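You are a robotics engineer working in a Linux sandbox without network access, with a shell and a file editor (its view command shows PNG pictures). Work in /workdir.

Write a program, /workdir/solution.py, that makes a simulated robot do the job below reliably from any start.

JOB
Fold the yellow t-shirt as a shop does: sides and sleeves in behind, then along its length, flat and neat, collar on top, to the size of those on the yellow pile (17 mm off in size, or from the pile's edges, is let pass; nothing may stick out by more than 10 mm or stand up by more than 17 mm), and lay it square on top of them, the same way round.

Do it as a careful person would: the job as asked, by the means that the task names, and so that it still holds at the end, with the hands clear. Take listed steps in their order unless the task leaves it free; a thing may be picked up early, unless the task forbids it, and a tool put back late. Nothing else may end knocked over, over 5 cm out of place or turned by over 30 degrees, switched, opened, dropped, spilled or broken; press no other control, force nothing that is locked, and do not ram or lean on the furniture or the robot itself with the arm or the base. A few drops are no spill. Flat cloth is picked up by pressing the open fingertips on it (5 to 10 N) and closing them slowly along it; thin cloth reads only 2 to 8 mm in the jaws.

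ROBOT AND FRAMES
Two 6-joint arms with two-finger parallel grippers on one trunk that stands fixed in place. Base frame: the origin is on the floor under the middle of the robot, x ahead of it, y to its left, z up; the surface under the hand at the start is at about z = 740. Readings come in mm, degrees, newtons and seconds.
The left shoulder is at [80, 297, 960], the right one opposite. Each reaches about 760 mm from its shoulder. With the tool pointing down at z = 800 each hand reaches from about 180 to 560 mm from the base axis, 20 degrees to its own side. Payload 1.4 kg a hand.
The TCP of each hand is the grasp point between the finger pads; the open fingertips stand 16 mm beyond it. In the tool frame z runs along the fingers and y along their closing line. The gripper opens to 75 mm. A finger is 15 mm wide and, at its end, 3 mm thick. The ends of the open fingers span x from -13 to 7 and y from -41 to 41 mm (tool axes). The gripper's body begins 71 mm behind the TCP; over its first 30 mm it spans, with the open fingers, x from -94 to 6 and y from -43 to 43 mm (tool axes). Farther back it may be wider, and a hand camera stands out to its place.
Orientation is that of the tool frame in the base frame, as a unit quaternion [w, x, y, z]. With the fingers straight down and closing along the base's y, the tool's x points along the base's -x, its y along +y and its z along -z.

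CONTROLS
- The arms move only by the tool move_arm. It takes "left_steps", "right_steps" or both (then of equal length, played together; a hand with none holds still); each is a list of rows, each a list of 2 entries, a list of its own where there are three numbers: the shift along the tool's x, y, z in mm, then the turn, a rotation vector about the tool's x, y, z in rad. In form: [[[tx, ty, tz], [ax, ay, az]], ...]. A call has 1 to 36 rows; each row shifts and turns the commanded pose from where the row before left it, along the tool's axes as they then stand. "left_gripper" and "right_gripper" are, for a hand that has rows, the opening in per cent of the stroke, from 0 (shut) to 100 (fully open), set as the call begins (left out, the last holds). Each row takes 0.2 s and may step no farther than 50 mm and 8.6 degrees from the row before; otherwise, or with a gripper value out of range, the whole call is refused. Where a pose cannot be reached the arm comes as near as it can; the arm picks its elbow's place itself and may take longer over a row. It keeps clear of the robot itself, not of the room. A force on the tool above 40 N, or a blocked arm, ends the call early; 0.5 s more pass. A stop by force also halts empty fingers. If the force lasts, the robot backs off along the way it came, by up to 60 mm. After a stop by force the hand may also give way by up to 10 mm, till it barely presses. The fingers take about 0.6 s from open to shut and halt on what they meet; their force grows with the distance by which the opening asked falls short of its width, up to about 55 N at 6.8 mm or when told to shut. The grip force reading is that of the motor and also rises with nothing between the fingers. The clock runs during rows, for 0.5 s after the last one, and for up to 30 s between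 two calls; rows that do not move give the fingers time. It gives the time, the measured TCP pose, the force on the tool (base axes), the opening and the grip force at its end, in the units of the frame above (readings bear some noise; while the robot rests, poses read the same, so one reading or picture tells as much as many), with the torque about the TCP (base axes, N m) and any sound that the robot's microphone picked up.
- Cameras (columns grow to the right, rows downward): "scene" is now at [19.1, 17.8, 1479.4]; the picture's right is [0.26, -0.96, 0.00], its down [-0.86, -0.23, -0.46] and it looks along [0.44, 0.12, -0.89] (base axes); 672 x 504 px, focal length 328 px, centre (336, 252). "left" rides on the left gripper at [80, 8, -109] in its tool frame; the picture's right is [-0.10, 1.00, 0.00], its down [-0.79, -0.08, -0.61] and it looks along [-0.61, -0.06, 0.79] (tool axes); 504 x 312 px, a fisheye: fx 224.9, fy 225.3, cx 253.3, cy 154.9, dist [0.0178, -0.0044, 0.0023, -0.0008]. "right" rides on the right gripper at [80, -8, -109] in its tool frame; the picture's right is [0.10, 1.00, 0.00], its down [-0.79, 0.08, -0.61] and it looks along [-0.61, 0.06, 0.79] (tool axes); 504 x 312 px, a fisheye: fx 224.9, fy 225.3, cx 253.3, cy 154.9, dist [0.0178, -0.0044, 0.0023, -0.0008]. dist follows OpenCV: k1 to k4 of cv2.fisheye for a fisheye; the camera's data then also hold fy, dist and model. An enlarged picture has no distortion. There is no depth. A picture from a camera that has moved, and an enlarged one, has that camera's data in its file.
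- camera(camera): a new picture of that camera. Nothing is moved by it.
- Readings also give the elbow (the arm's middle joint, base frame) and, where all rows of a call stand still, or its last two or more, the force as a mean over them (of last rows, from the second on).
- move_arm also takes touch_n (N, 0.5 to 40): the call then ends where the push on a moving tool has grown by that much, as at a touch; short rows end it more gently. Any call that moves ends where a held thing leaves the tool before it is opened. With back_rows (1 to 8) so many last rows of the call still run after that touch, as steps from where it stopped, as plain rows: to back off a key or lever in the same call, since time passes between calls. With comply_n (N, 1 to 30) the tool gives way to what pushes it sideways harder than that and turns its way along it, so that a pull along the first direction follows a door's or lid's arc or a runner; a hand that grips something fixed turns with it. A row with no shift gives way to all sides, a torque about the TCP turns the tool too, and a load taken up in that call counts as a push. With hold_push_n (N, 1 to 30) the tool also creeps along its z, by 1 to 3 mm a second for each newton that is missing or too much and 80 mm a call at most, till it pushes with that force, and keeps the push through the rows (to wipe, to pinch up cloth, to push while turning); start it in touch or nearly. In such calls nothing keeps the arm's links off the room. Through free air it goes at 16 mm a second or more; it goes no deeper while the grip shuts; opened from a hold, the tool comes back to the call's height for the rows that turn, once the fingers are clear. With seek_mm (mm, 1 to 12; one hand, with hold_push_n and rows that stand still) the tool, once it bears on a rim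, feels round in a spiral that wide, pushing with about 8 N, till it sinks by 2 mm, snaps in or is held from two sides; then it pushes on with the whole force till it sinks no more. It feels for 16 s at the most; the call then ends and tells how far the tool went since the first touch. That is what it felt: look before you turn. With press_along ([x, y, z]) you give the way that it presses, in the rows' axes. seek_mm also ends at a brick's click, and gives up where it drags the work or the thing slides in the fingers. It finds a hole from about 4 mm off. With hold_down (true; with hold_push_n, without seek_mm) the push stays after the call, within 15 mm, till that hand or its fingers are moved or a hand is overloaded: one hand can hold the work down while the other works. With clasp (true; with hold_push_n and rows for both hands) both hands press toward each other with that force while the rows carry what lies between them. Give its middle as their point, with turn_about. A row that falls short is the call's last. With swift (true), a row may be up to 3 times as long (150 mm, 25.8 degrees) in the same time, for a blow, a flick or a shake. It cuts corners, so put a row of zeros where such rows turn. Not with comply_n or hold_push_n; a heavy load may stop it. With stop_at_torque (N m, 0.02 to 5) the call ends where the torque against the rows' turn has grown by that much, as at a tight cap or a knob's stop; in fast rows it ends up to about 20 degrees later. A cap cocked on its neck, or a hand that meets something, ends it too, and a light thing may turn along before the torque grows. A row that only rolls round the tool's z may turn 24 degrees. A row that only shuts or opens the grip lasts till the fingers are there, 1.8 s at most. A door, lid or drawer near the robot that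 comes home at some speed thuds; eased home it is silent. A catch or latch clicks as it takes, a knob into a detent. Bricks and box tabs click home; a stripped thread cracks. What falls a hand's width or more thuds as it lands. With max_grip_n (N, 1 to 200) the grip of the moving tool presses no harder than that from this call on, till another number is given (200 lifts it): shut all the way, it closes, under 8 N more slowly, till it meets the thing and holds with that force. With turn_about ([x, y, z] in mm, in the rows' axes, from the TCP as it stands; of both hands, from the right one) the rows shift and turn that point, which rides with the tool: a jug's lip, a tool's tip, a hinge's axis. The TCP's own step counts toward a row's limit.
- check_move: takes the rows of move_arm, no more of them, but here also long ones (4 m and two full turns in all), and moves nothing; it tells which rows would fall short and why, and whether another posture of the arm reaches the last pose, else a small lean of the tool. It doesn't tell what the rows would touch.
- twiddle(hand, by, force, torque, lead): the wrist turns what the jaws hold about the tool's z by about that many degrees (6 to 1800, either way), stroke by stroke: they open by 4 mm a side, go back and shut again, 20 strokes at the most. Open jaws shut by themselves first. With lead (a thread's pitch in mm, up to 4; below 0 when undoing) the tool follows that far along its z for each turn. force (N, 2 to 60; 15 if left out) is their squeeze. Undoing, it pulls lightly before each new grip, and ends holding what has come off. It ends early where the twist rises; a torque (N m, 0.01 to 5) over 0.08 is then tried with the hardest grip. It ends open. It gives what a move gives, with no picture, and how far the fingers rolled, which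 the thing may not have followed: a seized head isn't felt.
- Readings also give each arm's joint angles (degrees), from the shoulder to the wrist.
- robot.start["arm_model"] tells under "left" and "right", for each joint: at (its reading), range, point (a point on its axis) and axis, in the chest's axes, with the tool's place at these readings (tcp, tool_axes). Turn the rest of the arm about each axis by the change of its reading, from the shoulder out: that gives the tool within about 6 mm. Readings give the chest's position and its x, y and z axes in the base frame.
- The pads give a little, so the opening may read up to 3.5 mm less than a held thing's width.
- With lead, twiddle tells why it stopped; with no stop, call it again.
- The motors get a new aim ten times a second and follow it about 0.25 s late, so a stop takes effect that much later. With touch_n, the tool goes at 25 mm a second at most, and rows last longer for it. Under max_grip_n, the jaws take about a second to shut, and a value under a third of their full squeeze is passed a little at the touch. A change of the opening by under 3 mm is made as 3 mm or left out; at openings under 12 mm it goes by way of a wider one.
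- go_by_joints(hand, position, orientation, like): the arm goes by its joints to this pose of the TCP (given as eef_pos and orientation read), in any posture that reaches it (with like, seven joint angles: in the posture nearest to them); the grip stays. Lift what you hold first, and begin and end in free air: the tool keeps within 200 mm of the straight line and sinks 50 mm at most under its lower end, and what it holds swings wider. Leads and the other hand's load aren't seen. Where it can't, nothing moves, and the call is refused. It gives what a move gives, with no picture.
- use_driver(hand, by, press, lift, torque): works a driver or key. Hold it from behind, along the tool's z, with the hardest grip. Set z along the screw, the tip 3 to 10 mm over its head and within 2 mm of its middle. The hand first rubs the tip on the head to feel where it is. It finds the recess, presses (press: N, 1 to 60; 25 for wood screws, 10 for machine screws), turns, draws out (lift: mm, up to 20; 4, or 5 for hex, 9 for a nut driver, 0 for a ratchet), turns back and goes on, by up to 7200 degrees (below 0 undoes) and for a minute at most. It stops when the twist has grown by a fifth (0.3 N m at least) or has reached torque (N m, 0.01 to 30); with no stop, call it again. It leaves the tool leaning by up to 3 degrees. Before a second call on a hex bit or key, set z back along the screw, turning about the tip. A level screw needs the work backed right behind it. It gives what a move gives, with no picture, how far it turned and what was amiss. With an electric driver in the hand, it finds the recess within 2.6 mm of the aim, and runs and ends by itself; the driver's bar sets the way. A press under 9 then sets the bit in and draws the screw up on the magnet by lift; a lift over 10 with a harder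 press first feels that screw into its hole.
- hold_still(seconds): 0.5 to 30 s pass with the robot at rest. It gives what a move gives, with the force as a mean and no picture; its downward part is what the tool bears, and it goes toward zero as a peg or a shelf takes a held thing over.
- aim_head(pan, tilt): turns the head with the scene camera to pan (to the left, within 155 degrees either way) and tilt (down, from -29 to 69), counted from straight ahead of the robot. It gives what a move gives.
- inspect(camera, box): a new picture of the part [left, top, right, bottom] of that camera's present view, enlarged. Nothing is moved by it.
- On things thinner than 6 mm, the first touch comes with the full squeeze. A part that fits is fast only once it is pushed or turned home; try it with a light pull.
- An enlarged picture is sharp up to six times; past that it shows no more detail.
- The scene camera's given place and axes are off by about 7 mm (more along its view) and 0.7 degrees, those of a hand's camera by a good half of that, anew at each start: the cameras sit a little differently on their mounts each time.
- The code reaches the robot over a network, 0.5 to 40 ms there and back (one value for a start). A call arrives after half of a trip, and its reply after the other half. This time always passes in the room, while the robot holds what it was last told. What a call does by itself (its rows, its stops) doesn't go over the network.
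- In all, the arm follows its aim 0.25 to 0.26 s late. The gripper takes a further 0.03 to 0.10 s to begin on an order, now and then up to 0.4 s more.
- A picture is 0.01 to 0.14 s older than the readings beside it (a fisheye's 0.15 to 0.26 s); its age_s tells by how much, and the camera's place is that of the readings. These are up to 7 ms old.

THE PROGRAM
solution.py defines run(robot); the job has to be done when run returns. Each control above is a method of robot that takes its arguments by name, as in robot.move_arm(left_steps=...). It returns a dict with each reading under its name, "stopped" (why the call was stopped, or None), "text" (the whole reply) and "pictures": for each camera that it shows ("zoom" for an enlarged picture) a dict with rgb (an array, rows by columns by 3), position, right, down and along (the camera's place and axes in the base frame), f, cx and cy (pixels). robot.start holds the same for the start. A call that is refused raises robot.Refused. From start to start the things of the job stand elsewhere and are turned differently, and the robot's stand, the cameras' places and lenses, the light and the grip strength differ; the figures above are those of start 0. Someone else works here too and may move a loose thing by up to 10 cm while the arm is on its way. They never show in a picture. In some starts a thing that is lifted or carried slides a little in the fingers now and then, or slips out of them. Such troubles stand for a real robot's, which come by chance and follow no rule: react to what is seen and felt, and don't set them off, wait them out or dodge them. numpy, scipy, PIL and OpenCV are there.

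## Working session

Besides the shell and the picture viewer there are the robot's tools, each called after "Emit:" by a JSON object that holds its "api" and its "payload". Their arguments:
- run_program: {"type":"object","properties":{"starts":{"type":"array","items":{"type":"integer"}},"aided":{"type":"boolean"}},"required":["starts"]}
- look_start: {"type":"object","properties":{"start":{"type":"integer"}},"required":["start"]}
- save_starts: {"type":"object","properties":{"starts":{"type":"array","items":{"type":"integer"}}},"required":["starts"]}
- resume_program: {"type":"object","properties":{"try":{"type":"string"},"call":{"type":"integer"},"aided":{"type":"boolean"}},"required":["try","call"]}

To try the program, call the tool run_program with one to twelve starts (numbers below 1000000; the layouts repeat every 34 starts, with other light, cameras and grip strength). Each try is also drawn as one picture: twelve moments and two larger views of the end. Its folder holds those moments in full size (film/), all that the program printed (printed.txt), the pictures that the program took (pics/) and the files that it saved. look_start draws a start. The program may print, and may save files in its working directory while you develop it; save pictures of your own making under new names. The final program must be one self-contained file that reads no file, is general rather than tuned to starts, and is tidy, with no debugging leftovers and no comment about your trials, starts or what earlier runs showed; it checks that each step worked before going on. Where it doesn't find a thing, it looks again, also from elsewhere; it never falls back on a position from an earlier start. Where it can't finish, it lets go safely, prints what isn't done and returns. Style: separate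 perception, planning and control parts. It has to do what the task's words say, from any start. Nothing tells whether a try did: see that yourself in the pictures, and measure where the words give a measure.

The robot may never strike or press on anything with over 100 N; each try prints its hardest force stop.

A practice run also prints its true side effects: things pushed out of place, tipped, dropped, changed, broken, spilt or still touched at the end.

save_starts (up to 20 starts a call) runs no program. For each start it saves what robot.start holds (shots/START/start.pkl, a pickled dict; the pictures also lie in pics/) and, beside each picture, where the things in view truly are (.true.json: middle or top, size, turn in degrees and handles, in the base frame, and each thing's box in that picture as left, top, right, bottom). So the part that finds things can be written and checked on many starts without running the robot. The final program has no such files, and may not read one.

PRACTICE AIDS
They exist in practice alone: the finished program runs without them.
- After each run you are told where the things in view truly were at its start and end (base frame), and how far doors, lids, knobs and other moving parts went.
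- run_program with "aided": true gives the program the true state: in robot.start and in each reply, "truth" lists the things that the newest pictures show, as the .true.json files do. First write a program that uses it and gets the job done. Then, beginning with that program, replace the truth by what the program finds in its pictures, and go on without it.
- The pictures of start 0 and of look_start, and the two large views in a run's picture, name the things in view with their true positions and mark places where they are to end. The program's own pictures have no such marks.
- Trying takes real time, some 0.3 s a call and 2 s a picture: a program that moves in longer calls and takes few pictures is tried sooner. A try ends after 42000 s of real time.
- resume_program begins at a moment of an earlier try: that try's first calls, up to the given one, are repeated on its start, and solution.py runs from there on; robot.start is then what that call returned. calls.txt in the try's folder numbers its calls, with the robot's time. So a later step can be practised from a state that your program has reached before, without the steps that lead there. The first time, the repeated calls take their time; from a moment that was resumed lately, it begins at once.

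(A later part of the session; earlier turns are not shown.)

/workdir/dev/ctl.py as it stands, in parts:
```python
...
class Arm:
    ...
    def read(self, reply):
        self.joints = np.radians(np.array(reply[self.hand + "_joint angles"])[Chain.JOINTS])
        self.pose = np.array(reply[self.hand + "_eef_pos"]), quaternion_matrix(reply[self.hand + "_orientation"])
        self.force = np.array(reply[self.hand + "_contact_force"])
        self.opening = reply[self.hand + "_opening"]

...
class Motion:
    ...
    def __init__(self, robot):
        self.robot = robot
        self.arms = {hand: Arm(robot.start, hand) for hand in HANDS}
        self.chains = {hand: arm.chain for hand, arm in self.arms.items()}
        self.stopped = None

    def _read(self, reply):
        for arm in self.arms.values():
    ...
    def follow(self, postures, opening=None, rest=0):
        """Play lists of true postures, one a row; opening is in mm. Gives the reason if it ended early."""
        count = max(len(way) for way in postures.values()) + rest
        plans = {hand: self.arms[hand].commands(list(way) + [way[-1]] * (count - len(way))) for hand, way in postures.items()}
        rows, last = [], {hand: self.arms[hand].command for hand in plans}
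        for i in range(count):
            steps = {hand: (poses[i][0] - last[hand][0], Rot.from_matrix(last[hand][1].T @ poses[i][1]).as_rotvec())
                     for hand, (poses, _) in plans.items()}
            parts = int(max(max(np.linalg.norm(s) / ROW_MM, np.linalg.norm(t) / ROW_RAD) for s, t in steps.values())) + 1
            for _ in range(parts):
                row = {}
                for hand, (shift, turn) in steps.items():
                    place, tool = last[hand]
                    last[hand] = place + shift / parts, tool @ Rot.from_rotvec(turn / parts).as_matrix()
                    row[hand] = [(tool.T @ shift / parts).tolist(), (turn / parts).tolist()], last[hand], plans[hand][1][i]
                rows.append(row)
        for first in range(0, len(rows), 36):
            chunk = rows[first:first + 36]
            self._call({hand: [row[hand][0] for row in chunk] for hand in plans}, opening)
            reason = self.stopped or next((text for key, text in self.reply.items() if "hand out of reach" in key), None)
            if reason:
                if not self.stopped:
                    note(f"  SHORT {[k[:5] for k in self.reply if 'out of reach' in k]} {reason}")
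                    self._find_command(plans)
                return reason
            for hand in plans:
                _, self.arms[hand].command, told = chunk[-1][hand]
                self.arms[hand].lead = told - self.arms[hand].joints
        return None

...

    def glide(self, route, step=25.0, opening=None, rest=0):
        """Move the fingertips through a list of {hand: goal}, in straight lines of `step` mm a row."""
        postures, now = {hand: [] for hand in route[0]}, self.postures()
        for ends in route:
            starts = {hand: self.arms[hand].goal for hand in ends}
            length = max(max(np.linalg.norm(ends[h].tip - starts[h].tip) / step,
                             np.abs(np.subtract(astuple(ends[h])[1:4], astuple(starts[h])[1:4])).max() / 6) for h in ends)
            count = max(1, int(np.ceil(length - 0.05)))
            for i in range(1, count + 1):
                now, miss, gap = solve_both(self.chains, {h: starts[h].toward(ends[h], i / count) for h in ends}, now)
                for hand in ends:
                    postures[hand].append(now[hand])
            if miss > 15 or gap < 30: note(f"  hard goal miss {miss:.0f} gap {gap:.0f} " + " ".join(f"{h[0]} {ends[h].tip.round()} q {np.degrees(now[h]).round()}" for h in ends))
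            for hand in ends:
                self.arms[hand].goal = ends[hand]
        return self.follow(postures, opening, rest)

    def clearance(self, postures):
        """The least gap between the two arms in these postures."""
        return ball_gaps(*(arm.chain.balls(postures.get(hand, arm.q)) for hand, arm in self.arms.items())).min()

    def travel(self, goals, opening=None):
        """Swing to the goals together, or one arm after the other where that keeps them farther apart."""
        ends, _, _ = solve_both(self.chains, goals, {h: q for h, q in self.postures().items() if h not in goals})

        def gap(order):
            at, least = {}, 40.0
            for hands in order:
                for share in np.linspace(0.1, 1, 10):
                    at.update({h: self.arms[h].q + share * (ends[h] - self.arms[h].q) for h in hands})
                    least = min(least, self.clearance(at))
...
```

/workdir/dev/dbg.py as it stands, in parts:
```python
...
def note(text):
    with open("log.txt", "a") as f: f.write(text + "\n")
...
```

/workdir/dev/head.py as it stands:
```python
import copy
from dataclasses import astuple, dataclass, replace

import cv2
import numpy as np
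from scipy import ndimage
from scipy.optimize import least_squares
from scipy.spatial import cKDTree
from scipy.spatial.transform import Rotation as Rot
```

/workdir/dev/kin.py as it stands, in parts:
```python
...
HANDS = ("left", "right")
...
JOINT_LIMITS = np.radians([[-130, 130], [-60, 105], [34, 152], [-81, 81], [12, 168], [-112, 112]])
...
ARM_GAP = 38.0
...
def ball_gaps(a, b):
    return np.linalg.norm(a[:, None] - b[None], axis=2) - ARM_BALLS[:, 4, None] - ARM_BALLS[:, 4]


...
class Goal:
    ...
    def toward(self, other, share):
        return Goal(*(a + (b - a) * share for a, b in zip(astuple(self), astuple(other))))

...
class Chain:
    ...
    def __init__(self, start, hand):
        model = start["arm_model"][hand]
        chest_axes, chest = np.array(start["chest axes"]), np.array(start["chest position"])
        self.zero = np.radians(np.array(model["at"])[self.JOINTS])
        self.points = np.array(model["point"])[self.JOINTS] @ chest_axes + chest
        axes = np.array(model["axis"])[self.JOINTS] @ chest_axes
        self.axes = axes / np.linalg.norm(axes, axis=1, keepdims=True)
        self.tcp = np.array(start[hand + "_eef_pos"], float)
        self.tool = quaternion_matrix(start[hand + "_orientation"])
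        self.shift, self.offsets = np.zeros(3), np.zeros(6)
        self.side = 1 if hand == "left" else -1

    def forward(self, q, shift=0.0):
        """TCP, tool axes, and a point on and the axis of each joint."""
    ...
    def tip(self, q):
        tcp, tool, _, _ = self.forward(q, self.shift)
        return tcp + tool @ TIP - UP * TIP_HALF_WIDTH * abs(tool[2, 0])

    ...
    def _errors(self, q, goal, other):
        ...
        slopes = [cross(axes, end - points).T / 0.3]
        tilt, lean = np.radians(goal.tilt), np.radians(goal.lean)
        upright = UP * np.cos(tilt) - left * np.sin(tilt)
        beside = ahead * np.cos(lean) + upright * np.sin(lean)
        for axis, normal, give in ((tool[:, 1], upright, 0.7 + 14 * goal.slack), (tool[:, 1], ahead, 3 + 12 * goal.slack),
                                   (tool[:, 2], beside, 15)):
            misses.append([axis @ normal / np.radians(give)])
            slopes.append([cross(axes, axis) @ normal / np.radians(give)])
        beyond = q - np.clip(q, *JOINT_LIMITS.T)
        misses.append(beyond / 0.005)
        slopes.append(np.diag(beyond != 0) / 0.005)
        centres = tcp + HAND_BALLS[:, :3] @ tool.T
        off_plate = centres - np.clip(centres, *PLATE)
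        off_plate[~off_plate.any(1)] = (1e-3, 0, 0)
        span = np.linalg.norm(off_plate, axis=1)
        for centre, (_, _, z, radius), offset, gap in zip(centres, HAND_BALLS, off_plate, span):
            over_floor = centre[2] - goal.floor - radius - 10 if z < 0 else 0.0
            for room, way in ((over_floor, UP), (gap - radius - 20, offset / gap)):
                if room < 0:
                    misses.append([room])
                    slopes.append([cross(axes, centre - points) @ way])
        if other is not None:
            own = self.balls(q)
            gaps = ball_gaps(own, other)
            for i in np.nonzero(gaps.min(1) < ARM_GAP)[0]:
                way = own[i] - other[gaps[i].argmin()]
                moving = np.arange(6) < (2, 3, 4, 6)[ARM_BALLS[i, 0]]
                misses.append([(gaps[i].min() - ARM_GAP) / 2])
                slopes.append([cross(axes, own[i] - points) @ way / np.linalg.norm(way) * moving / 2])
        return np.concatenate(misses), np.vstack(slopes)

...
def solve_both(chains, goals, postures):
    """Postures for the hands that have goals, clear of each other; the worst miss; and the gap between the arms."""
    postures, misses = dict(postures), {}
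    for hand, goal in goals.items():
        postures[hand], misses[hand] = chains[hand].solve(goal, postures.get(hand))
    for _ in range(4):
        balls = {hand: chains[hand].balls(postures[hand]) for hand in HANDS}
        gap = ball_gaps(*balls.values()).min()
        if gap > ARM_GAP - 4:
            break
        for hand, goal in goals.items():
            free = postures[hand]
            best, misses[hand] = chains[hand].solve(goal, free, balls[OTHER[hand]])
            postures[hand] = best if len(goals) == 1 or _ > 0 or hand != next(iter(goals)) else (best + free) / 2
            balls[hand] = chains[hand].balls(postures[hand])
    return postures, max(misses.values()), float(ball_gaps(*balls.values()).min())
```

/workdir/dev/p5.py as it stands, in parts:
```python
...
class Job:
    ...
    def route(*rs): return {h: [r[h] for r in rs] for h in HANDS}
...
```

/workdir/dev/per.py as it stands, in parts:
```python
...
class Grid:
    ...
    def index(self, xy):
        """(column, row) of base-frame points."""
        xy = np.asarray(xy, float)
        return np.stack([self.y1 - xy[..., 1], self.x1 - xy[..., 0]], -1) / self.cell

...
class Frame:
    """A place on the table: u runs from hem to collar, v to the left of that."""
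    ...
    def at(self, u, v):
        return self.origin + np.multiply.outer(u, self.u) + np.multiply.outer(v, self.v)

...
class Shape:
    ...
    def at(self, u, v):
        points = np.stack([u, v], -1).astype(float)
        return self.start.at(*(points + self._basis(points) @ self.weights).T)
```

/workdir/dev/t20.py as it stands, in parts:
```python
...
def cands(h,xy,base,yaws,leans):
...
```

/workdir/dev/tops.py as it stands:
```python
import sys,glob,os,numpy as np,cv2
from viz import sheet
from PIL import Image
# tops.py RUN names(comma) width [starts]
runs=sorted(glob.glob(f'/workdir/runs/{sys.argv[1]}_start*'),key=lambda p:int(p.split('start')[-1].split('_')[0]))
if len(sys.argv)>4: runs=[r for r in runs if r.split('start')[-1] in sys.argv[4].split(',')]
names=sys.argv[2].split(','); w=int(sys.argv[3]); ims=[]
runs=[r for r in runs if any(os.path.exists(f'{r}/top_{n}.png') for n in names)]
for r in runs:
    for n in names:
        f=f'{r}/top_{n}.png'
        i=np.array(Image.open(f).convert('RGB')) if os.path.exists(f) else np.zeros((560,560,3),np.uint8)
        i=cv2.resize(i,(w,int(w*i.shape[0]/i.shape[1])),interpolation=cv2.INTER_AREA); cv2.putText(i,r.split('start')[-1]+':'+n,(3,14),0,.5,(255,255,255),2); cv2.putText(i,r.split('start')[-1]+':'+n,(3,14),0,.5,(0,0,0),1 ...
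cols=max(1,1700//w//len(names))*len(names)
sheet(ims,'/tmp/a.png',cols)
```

View /tmp/a.png

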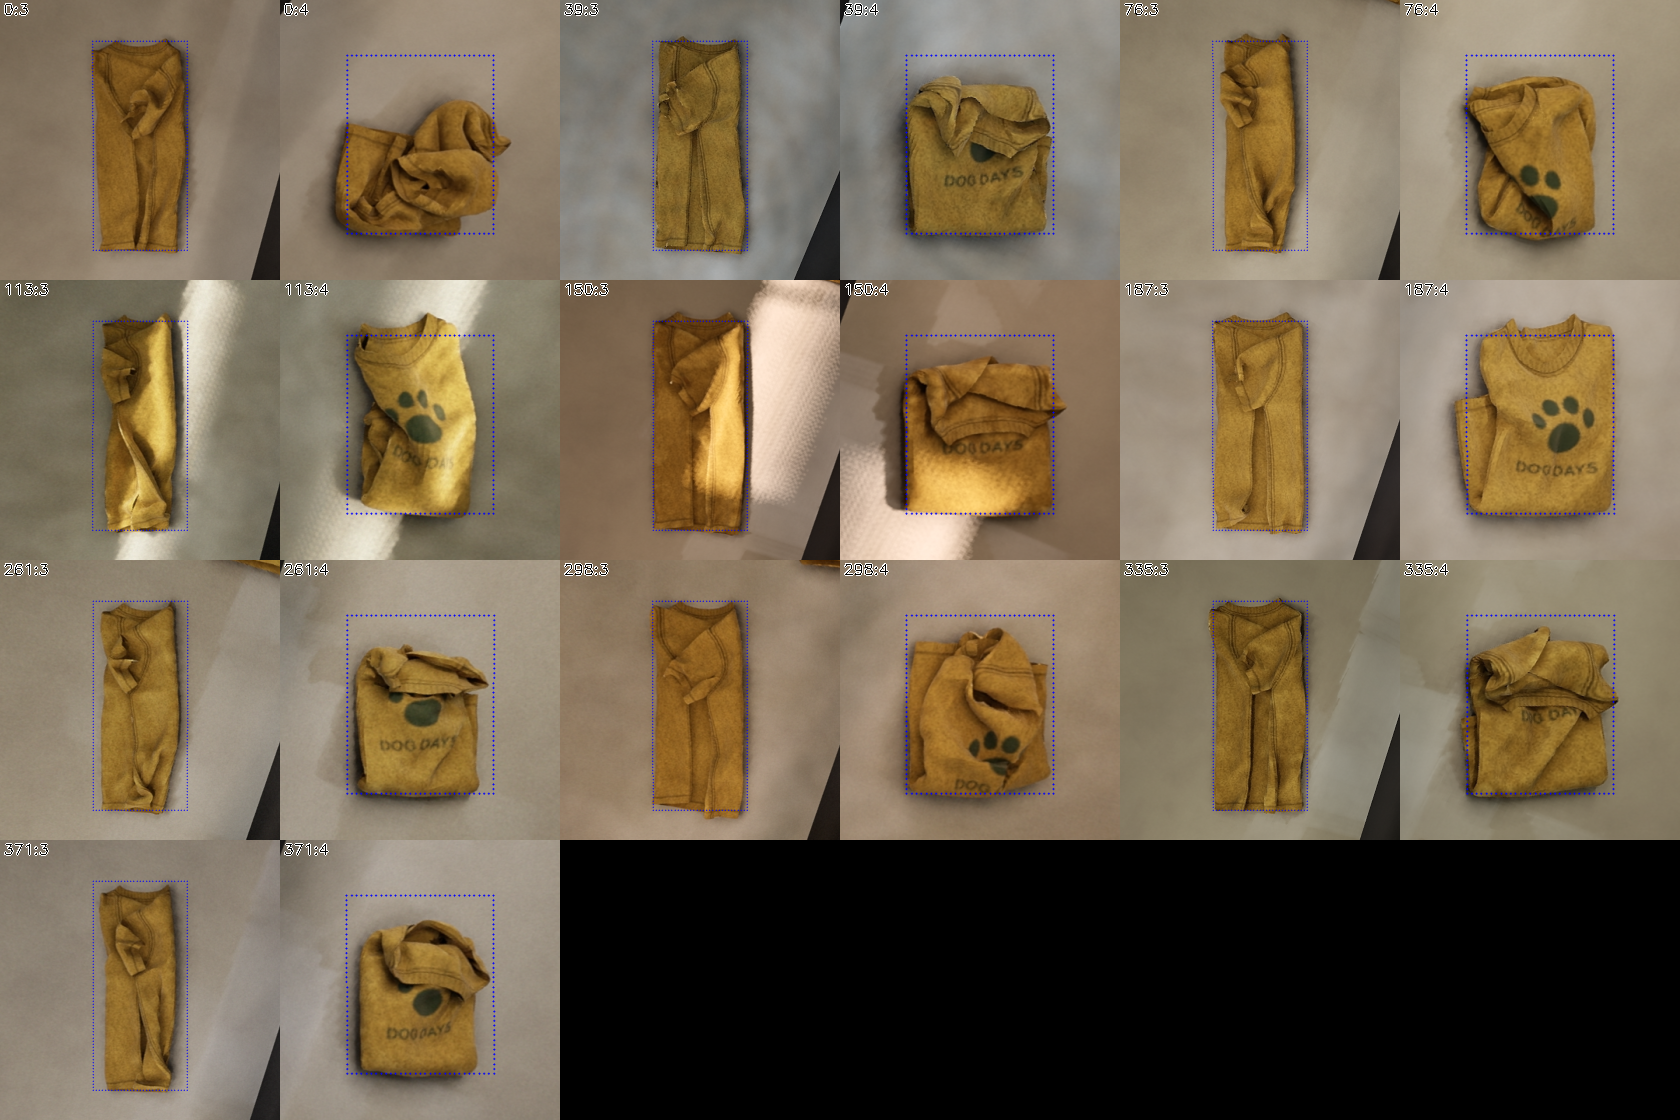

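```bash
cd /workdir/dev; sed -e '/^for th,c in/,$d' t20.py > t21.py; cat >> t21.py <<'E'
import itertools
for th in map(int,sys.argv[1].split(',')):
  for c in [(330,-60),(330,40),(400,-100),(400,-20),(400,60),(460,-100),(460,-20)]:
    F=Frame(c,th); w=77
    sp={h:F.at(0,w*s) for h,s in (('left',1),('right',-1))}
    C={h:cands(h,sp[h],th+90,(-30,-20,-10,0,10,20,30),(0,8,16,24,-8,-16,-24)) for h in HANDS}
    res=[]
    for a in C['left']:
        for b in C['right']:
            gap=ball_gaps(a[3],b[3]).min()
            if gap>36: res.append(((a[1]**2+b[1]**2)/15**2*.6+(a[2]**2+b[2]**2)/20**2,a[:3],b[:3],round(gap)))
    res.sort(key=lambda r:r[0])
    print(th,c,len(C['left']),len(C['right']),[(round(r[0],1),)+r[1:] for r in res[:2]],flush=True)
E
python3 t21.py 90,105,120 > /tmp/o1 & python3 t21.py 20,40,70 > /tmp/o2; wait; cat /tmp/o1 /tmp/o2
```

```text
90 (330, -60) 14 22 []
90 (330, 40) 12 25 []
90 (400, -100) 35 12 [(3.4, (-160, 20, -16), (20, 20, 16), 37), (3.9, (-170, 10, -16), (30, 30, 16), 44)]
90 (400, -20) 38 12 [(4.7, (-170, 10, -16), (-30, -30, 24), 36), (4.7, (-170, 10, -16), (30, 30, 24), 36)]
90 (400, 60) 36 4 []
90 (460, -100) 24 7 [(4.2, (-170, 10, -24), (-20, -20, 24), 37), (4.2, (-160, 20, -24), (-10, -10, 24), 37)]
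90 (460, -20) 26 2 []
105 (330, -60) 21 12 []
105 (330, 40) 21 11 []
105 (400, -100) 48 9 [(3.7, (-165, 0, -16), (45, 30, 16), 39), (3.9, (-175, -10, -16), (-15, -30, 16), 44)]
105 (400, -20) 54 7 [(3.9, (-165, 0, -24), (35, 20, 24), 37), (5.3, (-165, 0, -24), (45, 30, 24), 40)]
105 (400, 60) 54 1 []
105 (460, -100) 15 7 [(5.5, (-175, -10, -24), (-15, -30, 24), 40), (5.5, (-175, -10, -24), (45, 30, 24), 38)]
105 (460, -20) 49 0 []
120 (330, -60) 30 14 []
120 (330, 40) 32 7 []
120 (400, -100) 50 8 [(6.1, (-180, -30, -16), (0, -30, 16), 38), (6.9, (-180, -30, -24), (0, -30, 16), 40)]
120 (400, -20) 68 7 []
120 (400, 60) 71 0 []
120 (460, -100) 7 7 []
120 (460, -20) 57 0 []
20 (330, -60) 15 77 [(5.3, (-100, -30, 24), (-70, 0, -24), 49), (5.5, (-100, -30, 24), (-80, -10, -24), 48)]
20 (330, 40) 26 64 [(1.9, (90, -20, -16), (110, 0, 8), 39), (2.1, (90, -20, -16), (100, -10, 8), 40)]
20 (400, -100) 10 77 [(2.1, (-70, 0, 16), (-70, 0, -24), 41), (2.3, (-80, -10, 16), (-70, 0, -24), 41)]
20 (400, -20) 19 72 [(3.1, (-90, -20, 16), (-70, 0, -24), 38), (3.1, (-90, -20, 24), (-70, 0, -16), 39)]
20 (400, 60) 33 59 [(1.5, (-70, 0, 16), (-60, 10, -16), 38), (1.6, (-70, 0, 24), (-70, 0, -8), 38)]
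20 (460, -100) 10 70 [(1.6, (-70, 0, 24), (-70, 0, -8), 38), (2.1, (-70, 0, 24), (-70, 0, -16), 55)]
20 (460, -20) 19 65 [(1.3, (-70, 0, 16), (-70, 0, -16), 36), (1.5, (-70, 0, 16), (-60, 10, -16), 40)]
40 (330, -60) 8 77 []
40 (330, 40) 14 77 []
40 (400, -100) 7 65 [(4.2, (-70, -20, 16), (110, -20, 24), 37)]
40 (400, -20) 14 71 []
40 (400, 60) 17 59 [(5.3, (-80, -30, 24), (-50, 0, -24), 47), (5.5, (-80, -30, 24), (-60, -10, -24), 49)]
40 (460, -100) 13 55 [(2.9, (-40, 10, 24), (-70, -20, -8), 36), (3.1, (-50, 0, 16), (-70, -20, -24), 45)]
40 (460, -20) 14 55 [(4.2, (-70, -20, 16), (110, -20, 24), 36)]
70 (330, -60) 8 40 [(6.9, (-170, 30, 16), (-50, -30, -24), 37)]
70 (330, 40) 11 50 []
70 (400, -100) 14 25 [(5.5, (-170, 30, -24), (0, 20, 16), 40), (5.6, (-170, 30, -8), (130, -30, 16), 36)]
70 (400, -20) 16 33 [(4.3, (-170, 30, -16), (140, -20, 8), 38), (4.7, (-170, 30, -16), (140, -20, 16), 51)]
70 (400, 60) 18 16 []
70 (460, -100) 10 17 [(5.5, (-170, 30, -24), (-30, -10, 24), 37), (5.6, (-170, 30, -16), (130, -30, 8), 43)]
70 (460, -20) 15 7 []
```

```bash
cd /workdir; sed -n '/^1: /,/^2: /p' runs/014_start75/log.txt | cut -c1-330; grep -h -E "STOP|SHORT|MISS" runs/014_start*/log.txt | cut -c1-110 | sort | uniq -c | sort -rn | head -20; grep -h "^3: " runs/014_start*/log.txt | sed 's/end.*//' ; tail -5 runs/014_start75/printed.txt | cut -c1-200; sed -n 1,12p runs/014_start2/calls.txt | cut -c1-150
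```

```text
1: shift [-22.1  -7.4] -2.7 share 0.16 strain 1.4
  under left heading -80 costs [ 0  3  3  6  6  0  3  3  6 11]
  under right heading -80 costs [ 2  5  5 11  8  2  5  5  8  8]
  left sees: change [4.  5.9 1.5] [-0.5 -1.   1.2] share 0.62 n 199 surprise 9
  right sees: change [-8.5  0.7  3.1] [ 1.6 -0.2  0.8] share 0.95 n 676 surprise 16
[press] t=47.2 real=579 gap=222
    l tip=[307.4 287.4 739.6] e=[-5.7  1.2  7.4] h/l/t=-79/7/-1 F=[-2.1 -0.5 15.4] o=40.0
    r tip=[ 383.9 -154.1  748. ] e=[-4.1 -0.1 19.2] h/l/t=-79/8/-0 F=[-2.1 -1.1 17.4] o=40.2
  landed {'left': (array([11.4,  4.7, -3. ]), 0.0), 'right': (array([0.7, 4.8, 5.7]), 3.4)}
  MISSED ['left']
[press] t=52.4 real=687 gap=223
    l tip=[304.6 289.7 739.9] e=[-8.5  3.4  9.6] h/l/t=-78/7/-1 F=[-3.8 -2.4 20.3] o=49.9
  landed {'left': (array([10.7,  6.8, -3.3]), 0.0)}
  MISSED ['left']
[press] t=58.0 real=794 gap=221
    l tip=[304.1 286.1 739.3] e=[-8.9 -0.2 11.1] h/l/t=-78/8/-2 F=[-4.4 -0.6 27.1] o=59.5
  landed {'left': (array([11.2,  4.5, -3.7]), 0.0)}
  MISSED ['left']
[top] t=65.5 real=931 gap=223
    l tip=[459.  315.4 926.2] e=[ 0.9 -2.6 -1.8] h/l/t=-80/8/0 F=[-3.  -0.4 -0.9] o=69.9
    r tip=[ 526.6 -126.9  921.5] e=[-10.5  -0.5  -6.5] h/l/t=-80/2/7 F=[-3.9 -1.6 -1.5] o=3.2
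  TRUTH top 947 own [[372, -101, 742], [527, -148, 804], [531, -225, 741], [526, 222, 742]] neck [647, -16, 742] corners [[372, -101, 742], [602, -199, 743], [657, 40, 742], [515, 228, 743]]
  SLAB [309, -401, 771] -27 tilt 0
  SLAB [317, -397, 750] -30 tilt 0
[laid] t=69.0 real=998 gap=214
    l tip=[246.6 278.6 751. ] e=[-4.4  0.9 -3. ] h/l/t=-80/2/-1 F=[ 0.  -0.2  1. ] o=69.9
    r tip=[ 331.4 -162.1  753.4] e=[ 2.3 -0.2 -0.6] h/l/t=-81/8/1 F=[3.  0.7 0.2] o=3.2
  TRUTH top 780 own [[310, -109, 742], [444, -178, 759], [444, -252, 741], [526, 179, 742]] neck [597, -78, 742] corners [[321, -193, 758], [518, -248, 747], [618, -25, 742], [516, 187, 743]]
  SLAB [309, -401, 771] -27 tilt 0
  SLAB [317, -397, 750] -30 tilt 0
2: shift [15.  49.6] -5.5 share 0.12 strain 0.8
      9   STOP stopped in row 2 (left hand): the force on the tool changed by as much as was asked; the commanded pose
      8   MISSED ['left']
      4   STOP stopped in row 2 (right hand): the force on the tool changed by as much as was asked; the commanded pos
      4   STOP stopped in row 1 (left hand): the force on the tool changed by as much as was asked; the commanded pose
      2   STOP stopped in row 3 (left hand): the force on the tool changed by as much as was asked; the commanded pose
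      1   SHORT ['right'] row 8 (row 8: the arm can't take that pose from this posture; short by 10.0 mm and 3.0 degre
      1   SHORT ['right'] row 7 (row 7: the arm would meet the robot's body; short by 28.0 mm and 5.0 degrees)
      1   SHORT ['right'] row 6 (row 6: the arm would meet the robot's body; short by 26.0 mm and 2.0 degrees)
      1   SHORT ['right'] row 4 (row 4: the arm would meet the robot's body; short by 6.0 mm and 1.0 degrees)
      1   SHORT ['right'] row 4 (row 4: the arm would meet the robot's body; short by 2.0 mm and 5.0 degrees)
      1   SHORT ['right'] row 3 (row 3: the arm would meet the robot's body; short by 10.0 mm and 0.0 degrees)
      1   SHORT ['right'] row 20 (row 20: joint 4 at its end (1 is at the shoulder); short by 16.0 mm and 3.0 degrees)
      1   SHORT ['right'] row 2 (row 2: the arm would meet the robot's body; short by 7.0 mm and 0.0 degrees)
      1   SHORT ['right'] row 2 (row 2: the arm would meet the robot's body; short by 15.0 mm and 3.0 degrees)
      1   SHORT ['right'] row 2 (row 2: the arm would meet the robot's body; short by 10.0 mm and 1.0 degrees)
      1   SHORT ['right'] row 1 (row 1: the arm would meet the robot's body; short by 6.0 mm and 0.0 degrees)
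      1   SHORT ['right'] row 1 (row 1: the arm would meet the robot's body; short by 26.0 mm and 5.0 degrees)
      1   SHORT ['right'] row 1 (row 1: the arm would meet the robot's body; short by 21.0 mm and 5.0 degrees)
      1   SHORT ['right'] row 1 (row 1: the arm would meet the robot's body; short by 20.0 mm and 3.0 degrees)
      1   SHORT ['left '] row 4 (row 4: joint 6 at its end (1 is at the shoulder); short by 8.0 mm and 0.0 degrees)
3: shift [ 0.  15.6] -0.1 left [ 93.  91.  91.  93.  95.  95.  94.  97. 102. 102.] right [ -89.  -91.  -93.  -93.  -93.  -95.  -96.  -99. -100. -101.] 
3: shift [-0.   2.9] 0.1 left [ 93.  94.  93.  92.  93.  94.  94.  97. 101. 103.] right [-91. -91. -93. -94. -95. -95. -97. -97. -99. -98.] 
3: shift [2.  1.8] 0.4 left [104. 101.  95.  95.  93.  92.  94.  96.  99.  97.] right [-90. -94. -95. -96. -97. -95. -96. -97. -96. -93.] 
3: shift [-4.   9.1] 0.2 left [102.  94.  96.  93.  91.  93.  96.  98. 101.  99.] right [-89. -93. -95. -96. -96. -94. -95. -98. -99. -98.] 
3: shift [0.  7.6] 0.1 left [92. 94. 91. 92. 95. 95. 96. 97. 99. 99.] right [ -94.  -93.  -93.  -93.  -92.  -91.  -94.  -98. -101. -105.] 
3: shift [ 9.  17.2] -1.5 left [ 95.  95.  96.  95.  94.  94.  98. 100. 102. 106.] right [-102.  -98.  -94.  -95.  -96.  -96.  -98. -100. -103. -106.] 
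3: shift [-4.   6.4] 0.2 left [ 99.  95.  90.  88.  89.  90.  95.  97. 100. 104.] right [-83. -87. -89. -89. -92. -95. -96. -99. -97. -96.] 
3: shift [ 0.  10.7] 0.2 left [100.  98.  98.  98.  98.  99.  99. 102. 105. 108.] right [ -95.  -97.  -99.  -99.  -99. -101. -101. -103. -103. -103.] 
3: shift [ 1.  13.4] -1.0 left [ 90.  94.  90.  90.  88.  89.  91.  94. 100. 101.] right [-90. -90. -92. -92. -89. -90. -90. -94. -96. -98.] 
3: shift [ 6.  15.8] -1.5 left [97. 96. 98. 96. 96. 95. 96. 97. 98. 97.] right [-102.  -96.  -96.  -95.  -94.  -95.  -94.  -96.  -99.  -98.] 
3: shift [ 0.  18.5] 2.1 left [ 97.  98.  95.  97. 100.  99. 101. 104. 107. 112.] right [ -93.  -95.  -96.  -99. -100. -102. -102. -104. -105. -107.] 
3: shift [290.5  25.3] -8.5 left [ 68.  63.  71.  73.  88. 103. 106.  90.  62.  22.] right [ -37.  -53.  -67.  -77.  -87. -105.  -79.  -82.  -80.  -15.] 
           ~~~~~~~~~~~~^^
Refused: the controller broke the call off; the robot may have moved
1 1.5 s aim_head
2 5.8 s move_arm
3 5.9 s camera
4 7.4 s move_arm
5 7.4 s inspect
6 15.4 s move_arm
7 15.4 s camera
8 15.5 s camera
9 16.7 s move_arm
10 18.2 s move_arm
11 20.7 s move_arm
12 26.3 s move_arm
```

```bash
cd /workdir; sed -n '1,/^1: /p' runs/014_start75/log.txt | cut -c1-230; cd dev; python3 tops.py 014 0,1 420 75
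```

```text
  TRUTH top 748 own [[192, 143, 742], [216, -190, 742], [568, -250, 743], [531, 253, 743]] neck [637, 8, 742] corners [[192, 143, 742], [216, -190, 742], [568, -250, 743], [531, 253, 743]]
  SLAB [309, -401, 771] -27 tilt 0
  SLAB [317, -397, 750] -30 tilt 0
0: shift [-8.6 -0.9] 0.2 share 1.00 strain 0.2
  costs left [  7   8   4   4   4   4   3   2  29 123 344]
  hold left (30, 135) heading 80.0
  costs right [25 13  6  1  0  1  1  3 18 10  9]
  hold right (362, -165) heading 20.0
  left sees: change [15.1 29.9 -5.4] [ 2.6  1.4 -4.2] share 0.92 n 632 surprise 29
  right sees: change [12.3  3.5 12.5] [ 1.7 -3.6 -3.3] share 0.96 n 525 surprise 5
  SHORT ['left '] row 2 (row 2: joint 6 at its end (1 is at the shoulder); short by 6.0 mm and 2.0 degrees)
  STOP stopped in row 2 (left hand): the force on the tool changed by as much as was asked; the commanded pose now lies on the row's line, as far along as the tool got
  SHORT ['left '] row 1 (row 1: joint 6 at its end (1 is at the shoulder); short by 7.0 mm and 1.0 degrees)
  STOP stopped in row 3 (left hand): the force on the tool changed by as much as was asked; the commanded pose now lies on the row's line, as far along as the tool got
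  deeper ['left', 'right']
  deeper ['left', 'right']
[press] t=19.1 real=75 gap=269
    l tip=[232.5 131.7 763.3] e=[-4.1  6.1 -5.4] h/l/t=79/-11/2 F=[-1.   0.3  1.7] o=40.0
    r tip=[ 583.8 -164.3  745.8] e=[ 9.5  2.8 12.2] h/l/t=20/24/-0 F=[ 0.6  0.  12.2] o=40.0
  landed {'left': (array([-4.5, 10.6, 20.7]), 0.1), 'right': (array([-1.3,  3.2,  3.5]), 2.1)}
  MISSED ['left']
  deeper ['left']
  SHORT ['left '] row 1 (row 1: joint 6 at its end (1 is at the shoulder); short by 15.0 mm and 2.0 degrees)
  STOP stopped in row 2 (left hand): the force on the tool changed by as much as was asked; the commanded pose now lies on the row's line, as far along as the tool got
  deeper ['left']
[press] t=27.0 real=328 gap=267
    l tip=[253.7 105.  737.2] e=[  9.6 -10.9   8.9] h/l/t=79/-17/-3 F=[-2.8  3.9 14.4] o=49.7
  landed {'left': (array([ 29.5, -21.6,  -4.5]), 3.2)}
  SHORT ['left '] row 1 (row 1: joint 6 at its end (1 is at the shoulder); short by 21.0 mm and 4.0 degrees)
  STOP stopped in row 2 (right hand): the force on the tool changed by as much as was asked; the commanded pose now lies on the row's line, as far along as the tool got
[laid] t=30.9 real=473 gap=264
    l tip=[268.3  97.6 739.7] e=[0. 0. 0.] h/l/t=79/-18/-6 F=[ 1.  -0.5  2.3] o=3.2
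    r tip=[ 591.6 -160.7  746.5] e=[0. 0. 0.] h/l/t=20/26/-0 F=[ 0.3 -0.7  1.3] o=2.1
  TRUTH top 761 own [[232, 111, 742], [235, -204, 742], [586, -247, 742], [539, 241, 742]] neck [649, -3, 742] corners [[232, 111, 742], [235, -204, 742], [586, -247, 742], [539, 241, 742]]
  SLAB [309, -401, 771] -27 tilt 0
  SLAB [317, -397, 750] -30 tilt 0
1: shift [-22.1  -7.4] -2.7 share 0.16 strain 1.4
```

View /tmp/a.png

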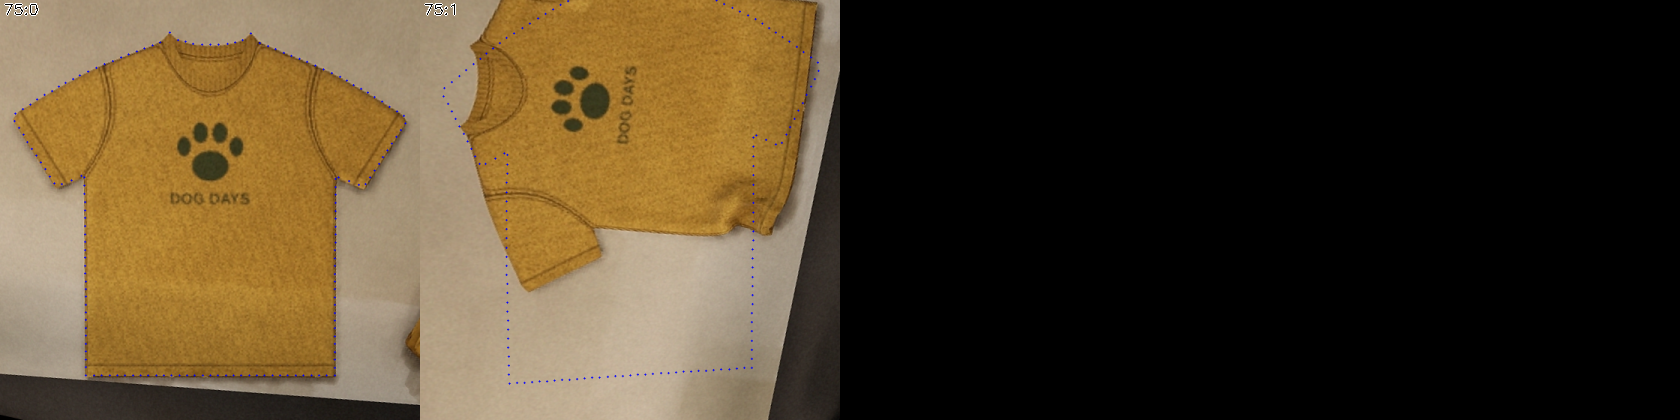

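```bash
cd /workdir/dev; python3 - <<'E'
s=open('kin.py').read()
s=s.replace("""        self.side = 1 if hand == "left" else -1
""","""        self.side = 1 if hand == "left" else -1
        self.caution = 0            # raised to keep farther from the joints' ends and from the other arm
""")
s=s.replace("""        beyond = q - np.clip(q, *JOINT_LIMITS.T)
""","""        beyond = q - self.offsets - np.clip(q - self.offsets, *(JOINT_LIMITS + self.caution * np.radians([3, -3])).T)
""")
s=s.replace("""            gaps = ball_gaps(own, other)
""","""            gaps = ball_gaps(own, other) - 12 * self.caution
""")
s=s.replace("if gap > ARM_GAP - 4:","if gap - 12 * chains[\"left\"].caution > ARM_GAP - 4:")
open('kin.py','w').write(s)
s=open('ctl.py').read()
a=s.index("    def glide("); b=s.index("    def clearance(")
s=s[:a]+'''    def glide(self, route, step=25.0, opening=None, rest=0):
        """Move the fingertips through a list of {hand: goal}, in straight lines of `step` mm a row."""
        rows, starts = [], {hand: self.arms[hand].goal for hand in route[0]}
        for ends in route:
            length = max(max(np.linalg.norm(ends[h].tip - starts[h].tip) / step,
                             np.abs(np.subtract(astuple(ends[h])[1:4], astuple(starts[h])[1:4])).max() / 6) for h in ends)
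            count = max(1, int(np.ceil(length - 0.05)))
            rows += [{h: starts[h].toward(ends[h], i / count) for h in ends} for i in range(1, count + 1)]
            starts = ends
        for caution in range(3):
            postures, now, worst = {hand: [] for hand in starts}, self.postures(), (0,)
            for chain in self.chains.values():
                chain.caution = caution
            for row in rows:
                now, miss, gap = solve_both(self.chains, row, now)
                for hand in row:
                    postures[hand].append(now[hand])
                if miss > worst[0]: worst = (miss, gap, " ".join(f"{h[0]} {row[h].tip.round()} q {np.degrees(now[h]).round()}" for h in row))
            if worst[0] > 15: note("  hard goal miss %.0f gap %.0f %s" % worst)
            for hand, goal in starts.items():
                self.arms[hand].goal = goal
            reason = self.follow(postures, opening, rest)
            if not (reason and self.fell_short):
                break
            rows = rows[np.argmin([sum(np.linalg.norm(g.tip - self.arms[h].tip) for h, g in row.items()) for row in rows]):]
        for chain in self.chains.values():
            chain.caution = 0
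        return reason

'''+s[b:]
s=s.replace("""            if reason:
                if not self.stopped:
""","""            self.fell_short = bool(reason and not self.stopped)
            if reason:
                if self.fell_short:
""").replace("        self.stopped = None\n\n    def _read","        self.stopped, self.fell_short = None, False\n\n    def _read")
open('ctl.py','w').write(s)
E
sed -e '/^for th,c in/,$d' t20.py > t22.py; cat >> t22.py <<'E'
for th in map(int,sys.argv[1].split(',')):
  for c in [(380,-20),(380,50),(410,-20),(410,50),(350,50)]:
    F=Frame(c,th); w=80
    sp={h:F.at(0,w*s) for h,s in (('left',1),('right',-1))}
    C={h:cands(h,sp[h],th,(-24,-12,0,12,24),(0,8,16,24,32,-8,-16,-24)) for h in HANDS}
    res=[]
    for a in C['left']:
        for b in C['right']:
            gap=ball_gaps(a[3],b[3]).min()
            if gap>37: res.append(((a[1]**2+b[1]**2)/15**2*.6+(a[2]**2+b[2]**2)/20**2,a[:3],b[:3],round(gap)))
    res.sort(key=lambda r:r[0])
    f=lambda rs:[(round(r[0],1),)+r[1:] for r in rs[:1]]
    print(th,c,f(res),f([r for r in res if r[2][0]>0 and r[1][0]<0]),flush=True)
E
python3 t22.py 70,80 > /tmp/o1 & python3 t22.py 90,100 > /tmp/o2; wait; cat /tmp/o1 /tmp/o2
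```

```text
70 (380, -20) [(0.6, (-110, 0, 0), (70, 0, 16), 38)] [(0.6, (-110, 0, 0), (70, 0, 16), 38)]
70 (380, 50) [(1.4, (70, 0, 0), (70, 0, 24), 39)] [(2.1, (-110, 0, -16), (70, 0, 24), 41)]
70 (410, -20) [(1.4, (70, 0, 0), (70, 0, 24), 40)] [(2.2, (-110, 0, 0), (94, 24, 16), 42)]
70 (410, 50) [(1.8, (70, 0, 0), (58, -12, 24), 40)] [(2.8, (-122, -12, -16), (58, -12, 24), 44)]
70 (350, 50) [(0.6, (-110, 0, 0), (70, 0, 16), 38)] [(0.6, (-110, 0, 0), (70, 0, 16), 38)]
80 (380, -20) [(1.0, (-112, -12, 0), (80, 0, 16), 40)] [(1.0, (-112, -12, 0), (80, 0, 16), 40)]
80 (380, 50) [(1.7, (-100, 0, 0), (-76, 24, -8), 58)] [(1.8, (-100, 0, 0), (92, 12, 24), 41)]
80 (410, -20) [(0.5, (-100, 0, 0), (-88, 12, -8), 46)] [(1.8, (-100, 0, 0), (92, 12, 24), 41)]
80 (410, 50) [(2.2, (-100, 0, 0), (-76, 24, -16), 59)] [(3.3, (-112, -12, 0), (92, 12, 32), 41)]
80 (350, 50) [(1.7, (-100, 0, 0), (-76, 24, -8), 57)] [(1.8, (-112, -12, 0), (80, 0, 24), 44)]
90 (380, -20) [(0.5, (-90, 0, 0), (-78, 12, -8), 43)] [(2.0, (-102, -12, 16), (102, 12, 16), 42)]
90 (380, 50) [(1.0, (-90, 0, 0), (-78, 12, -16), 52)] [(2.9, (-90, 0, 0), (102, 12, 32), 40)]
90 (410, -20) [(0.5, (-90, 0, 8), (-78, 12, 0), 39)] [(2.5, (-90, 0, 16), (102, 12, 24), 37)]
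90 (410, 50) [(1.0, (-90, 0, 0), (-78, 12, -16), 43)] [(4.0, (-90, 0, 24), (90, 0, 32), 37)]
90 (350, 50) [(1.0, (-90, 0, 0), (-78, 12, -16), 52)] [(1.8, (-102, -12, 0), (90, 0, 24), 39)]
100 (380, -20) [(0.7, (-92, -12, 8), (-80, 0, -8), 40)] [(3.1, (-92, -12, 8), (100, 0, 32), 37)]
100 (380, 50) [(1.2, (-80, 0, 8), (-68, 12, -16), 39)] [(3.1, (-92, -12, 8), (100, 0, 32), 38)]
100 (410, -20) [(1.6, (-80, 0, 8), (-80, 0, -24), 38)] [(5.9, (-104, -24, 24), (112, 12, 32), 39)]
100 (410, 50) [(2.5, (-92, -12, 16), (-80, 0, -24), 48)] []
100 (350, 50) [(1.1, (-92, -12, 8), (-68, 12, -8), 46)] [(2.8, (-92, -12, 16), (112, 12, 24), 42)]
```

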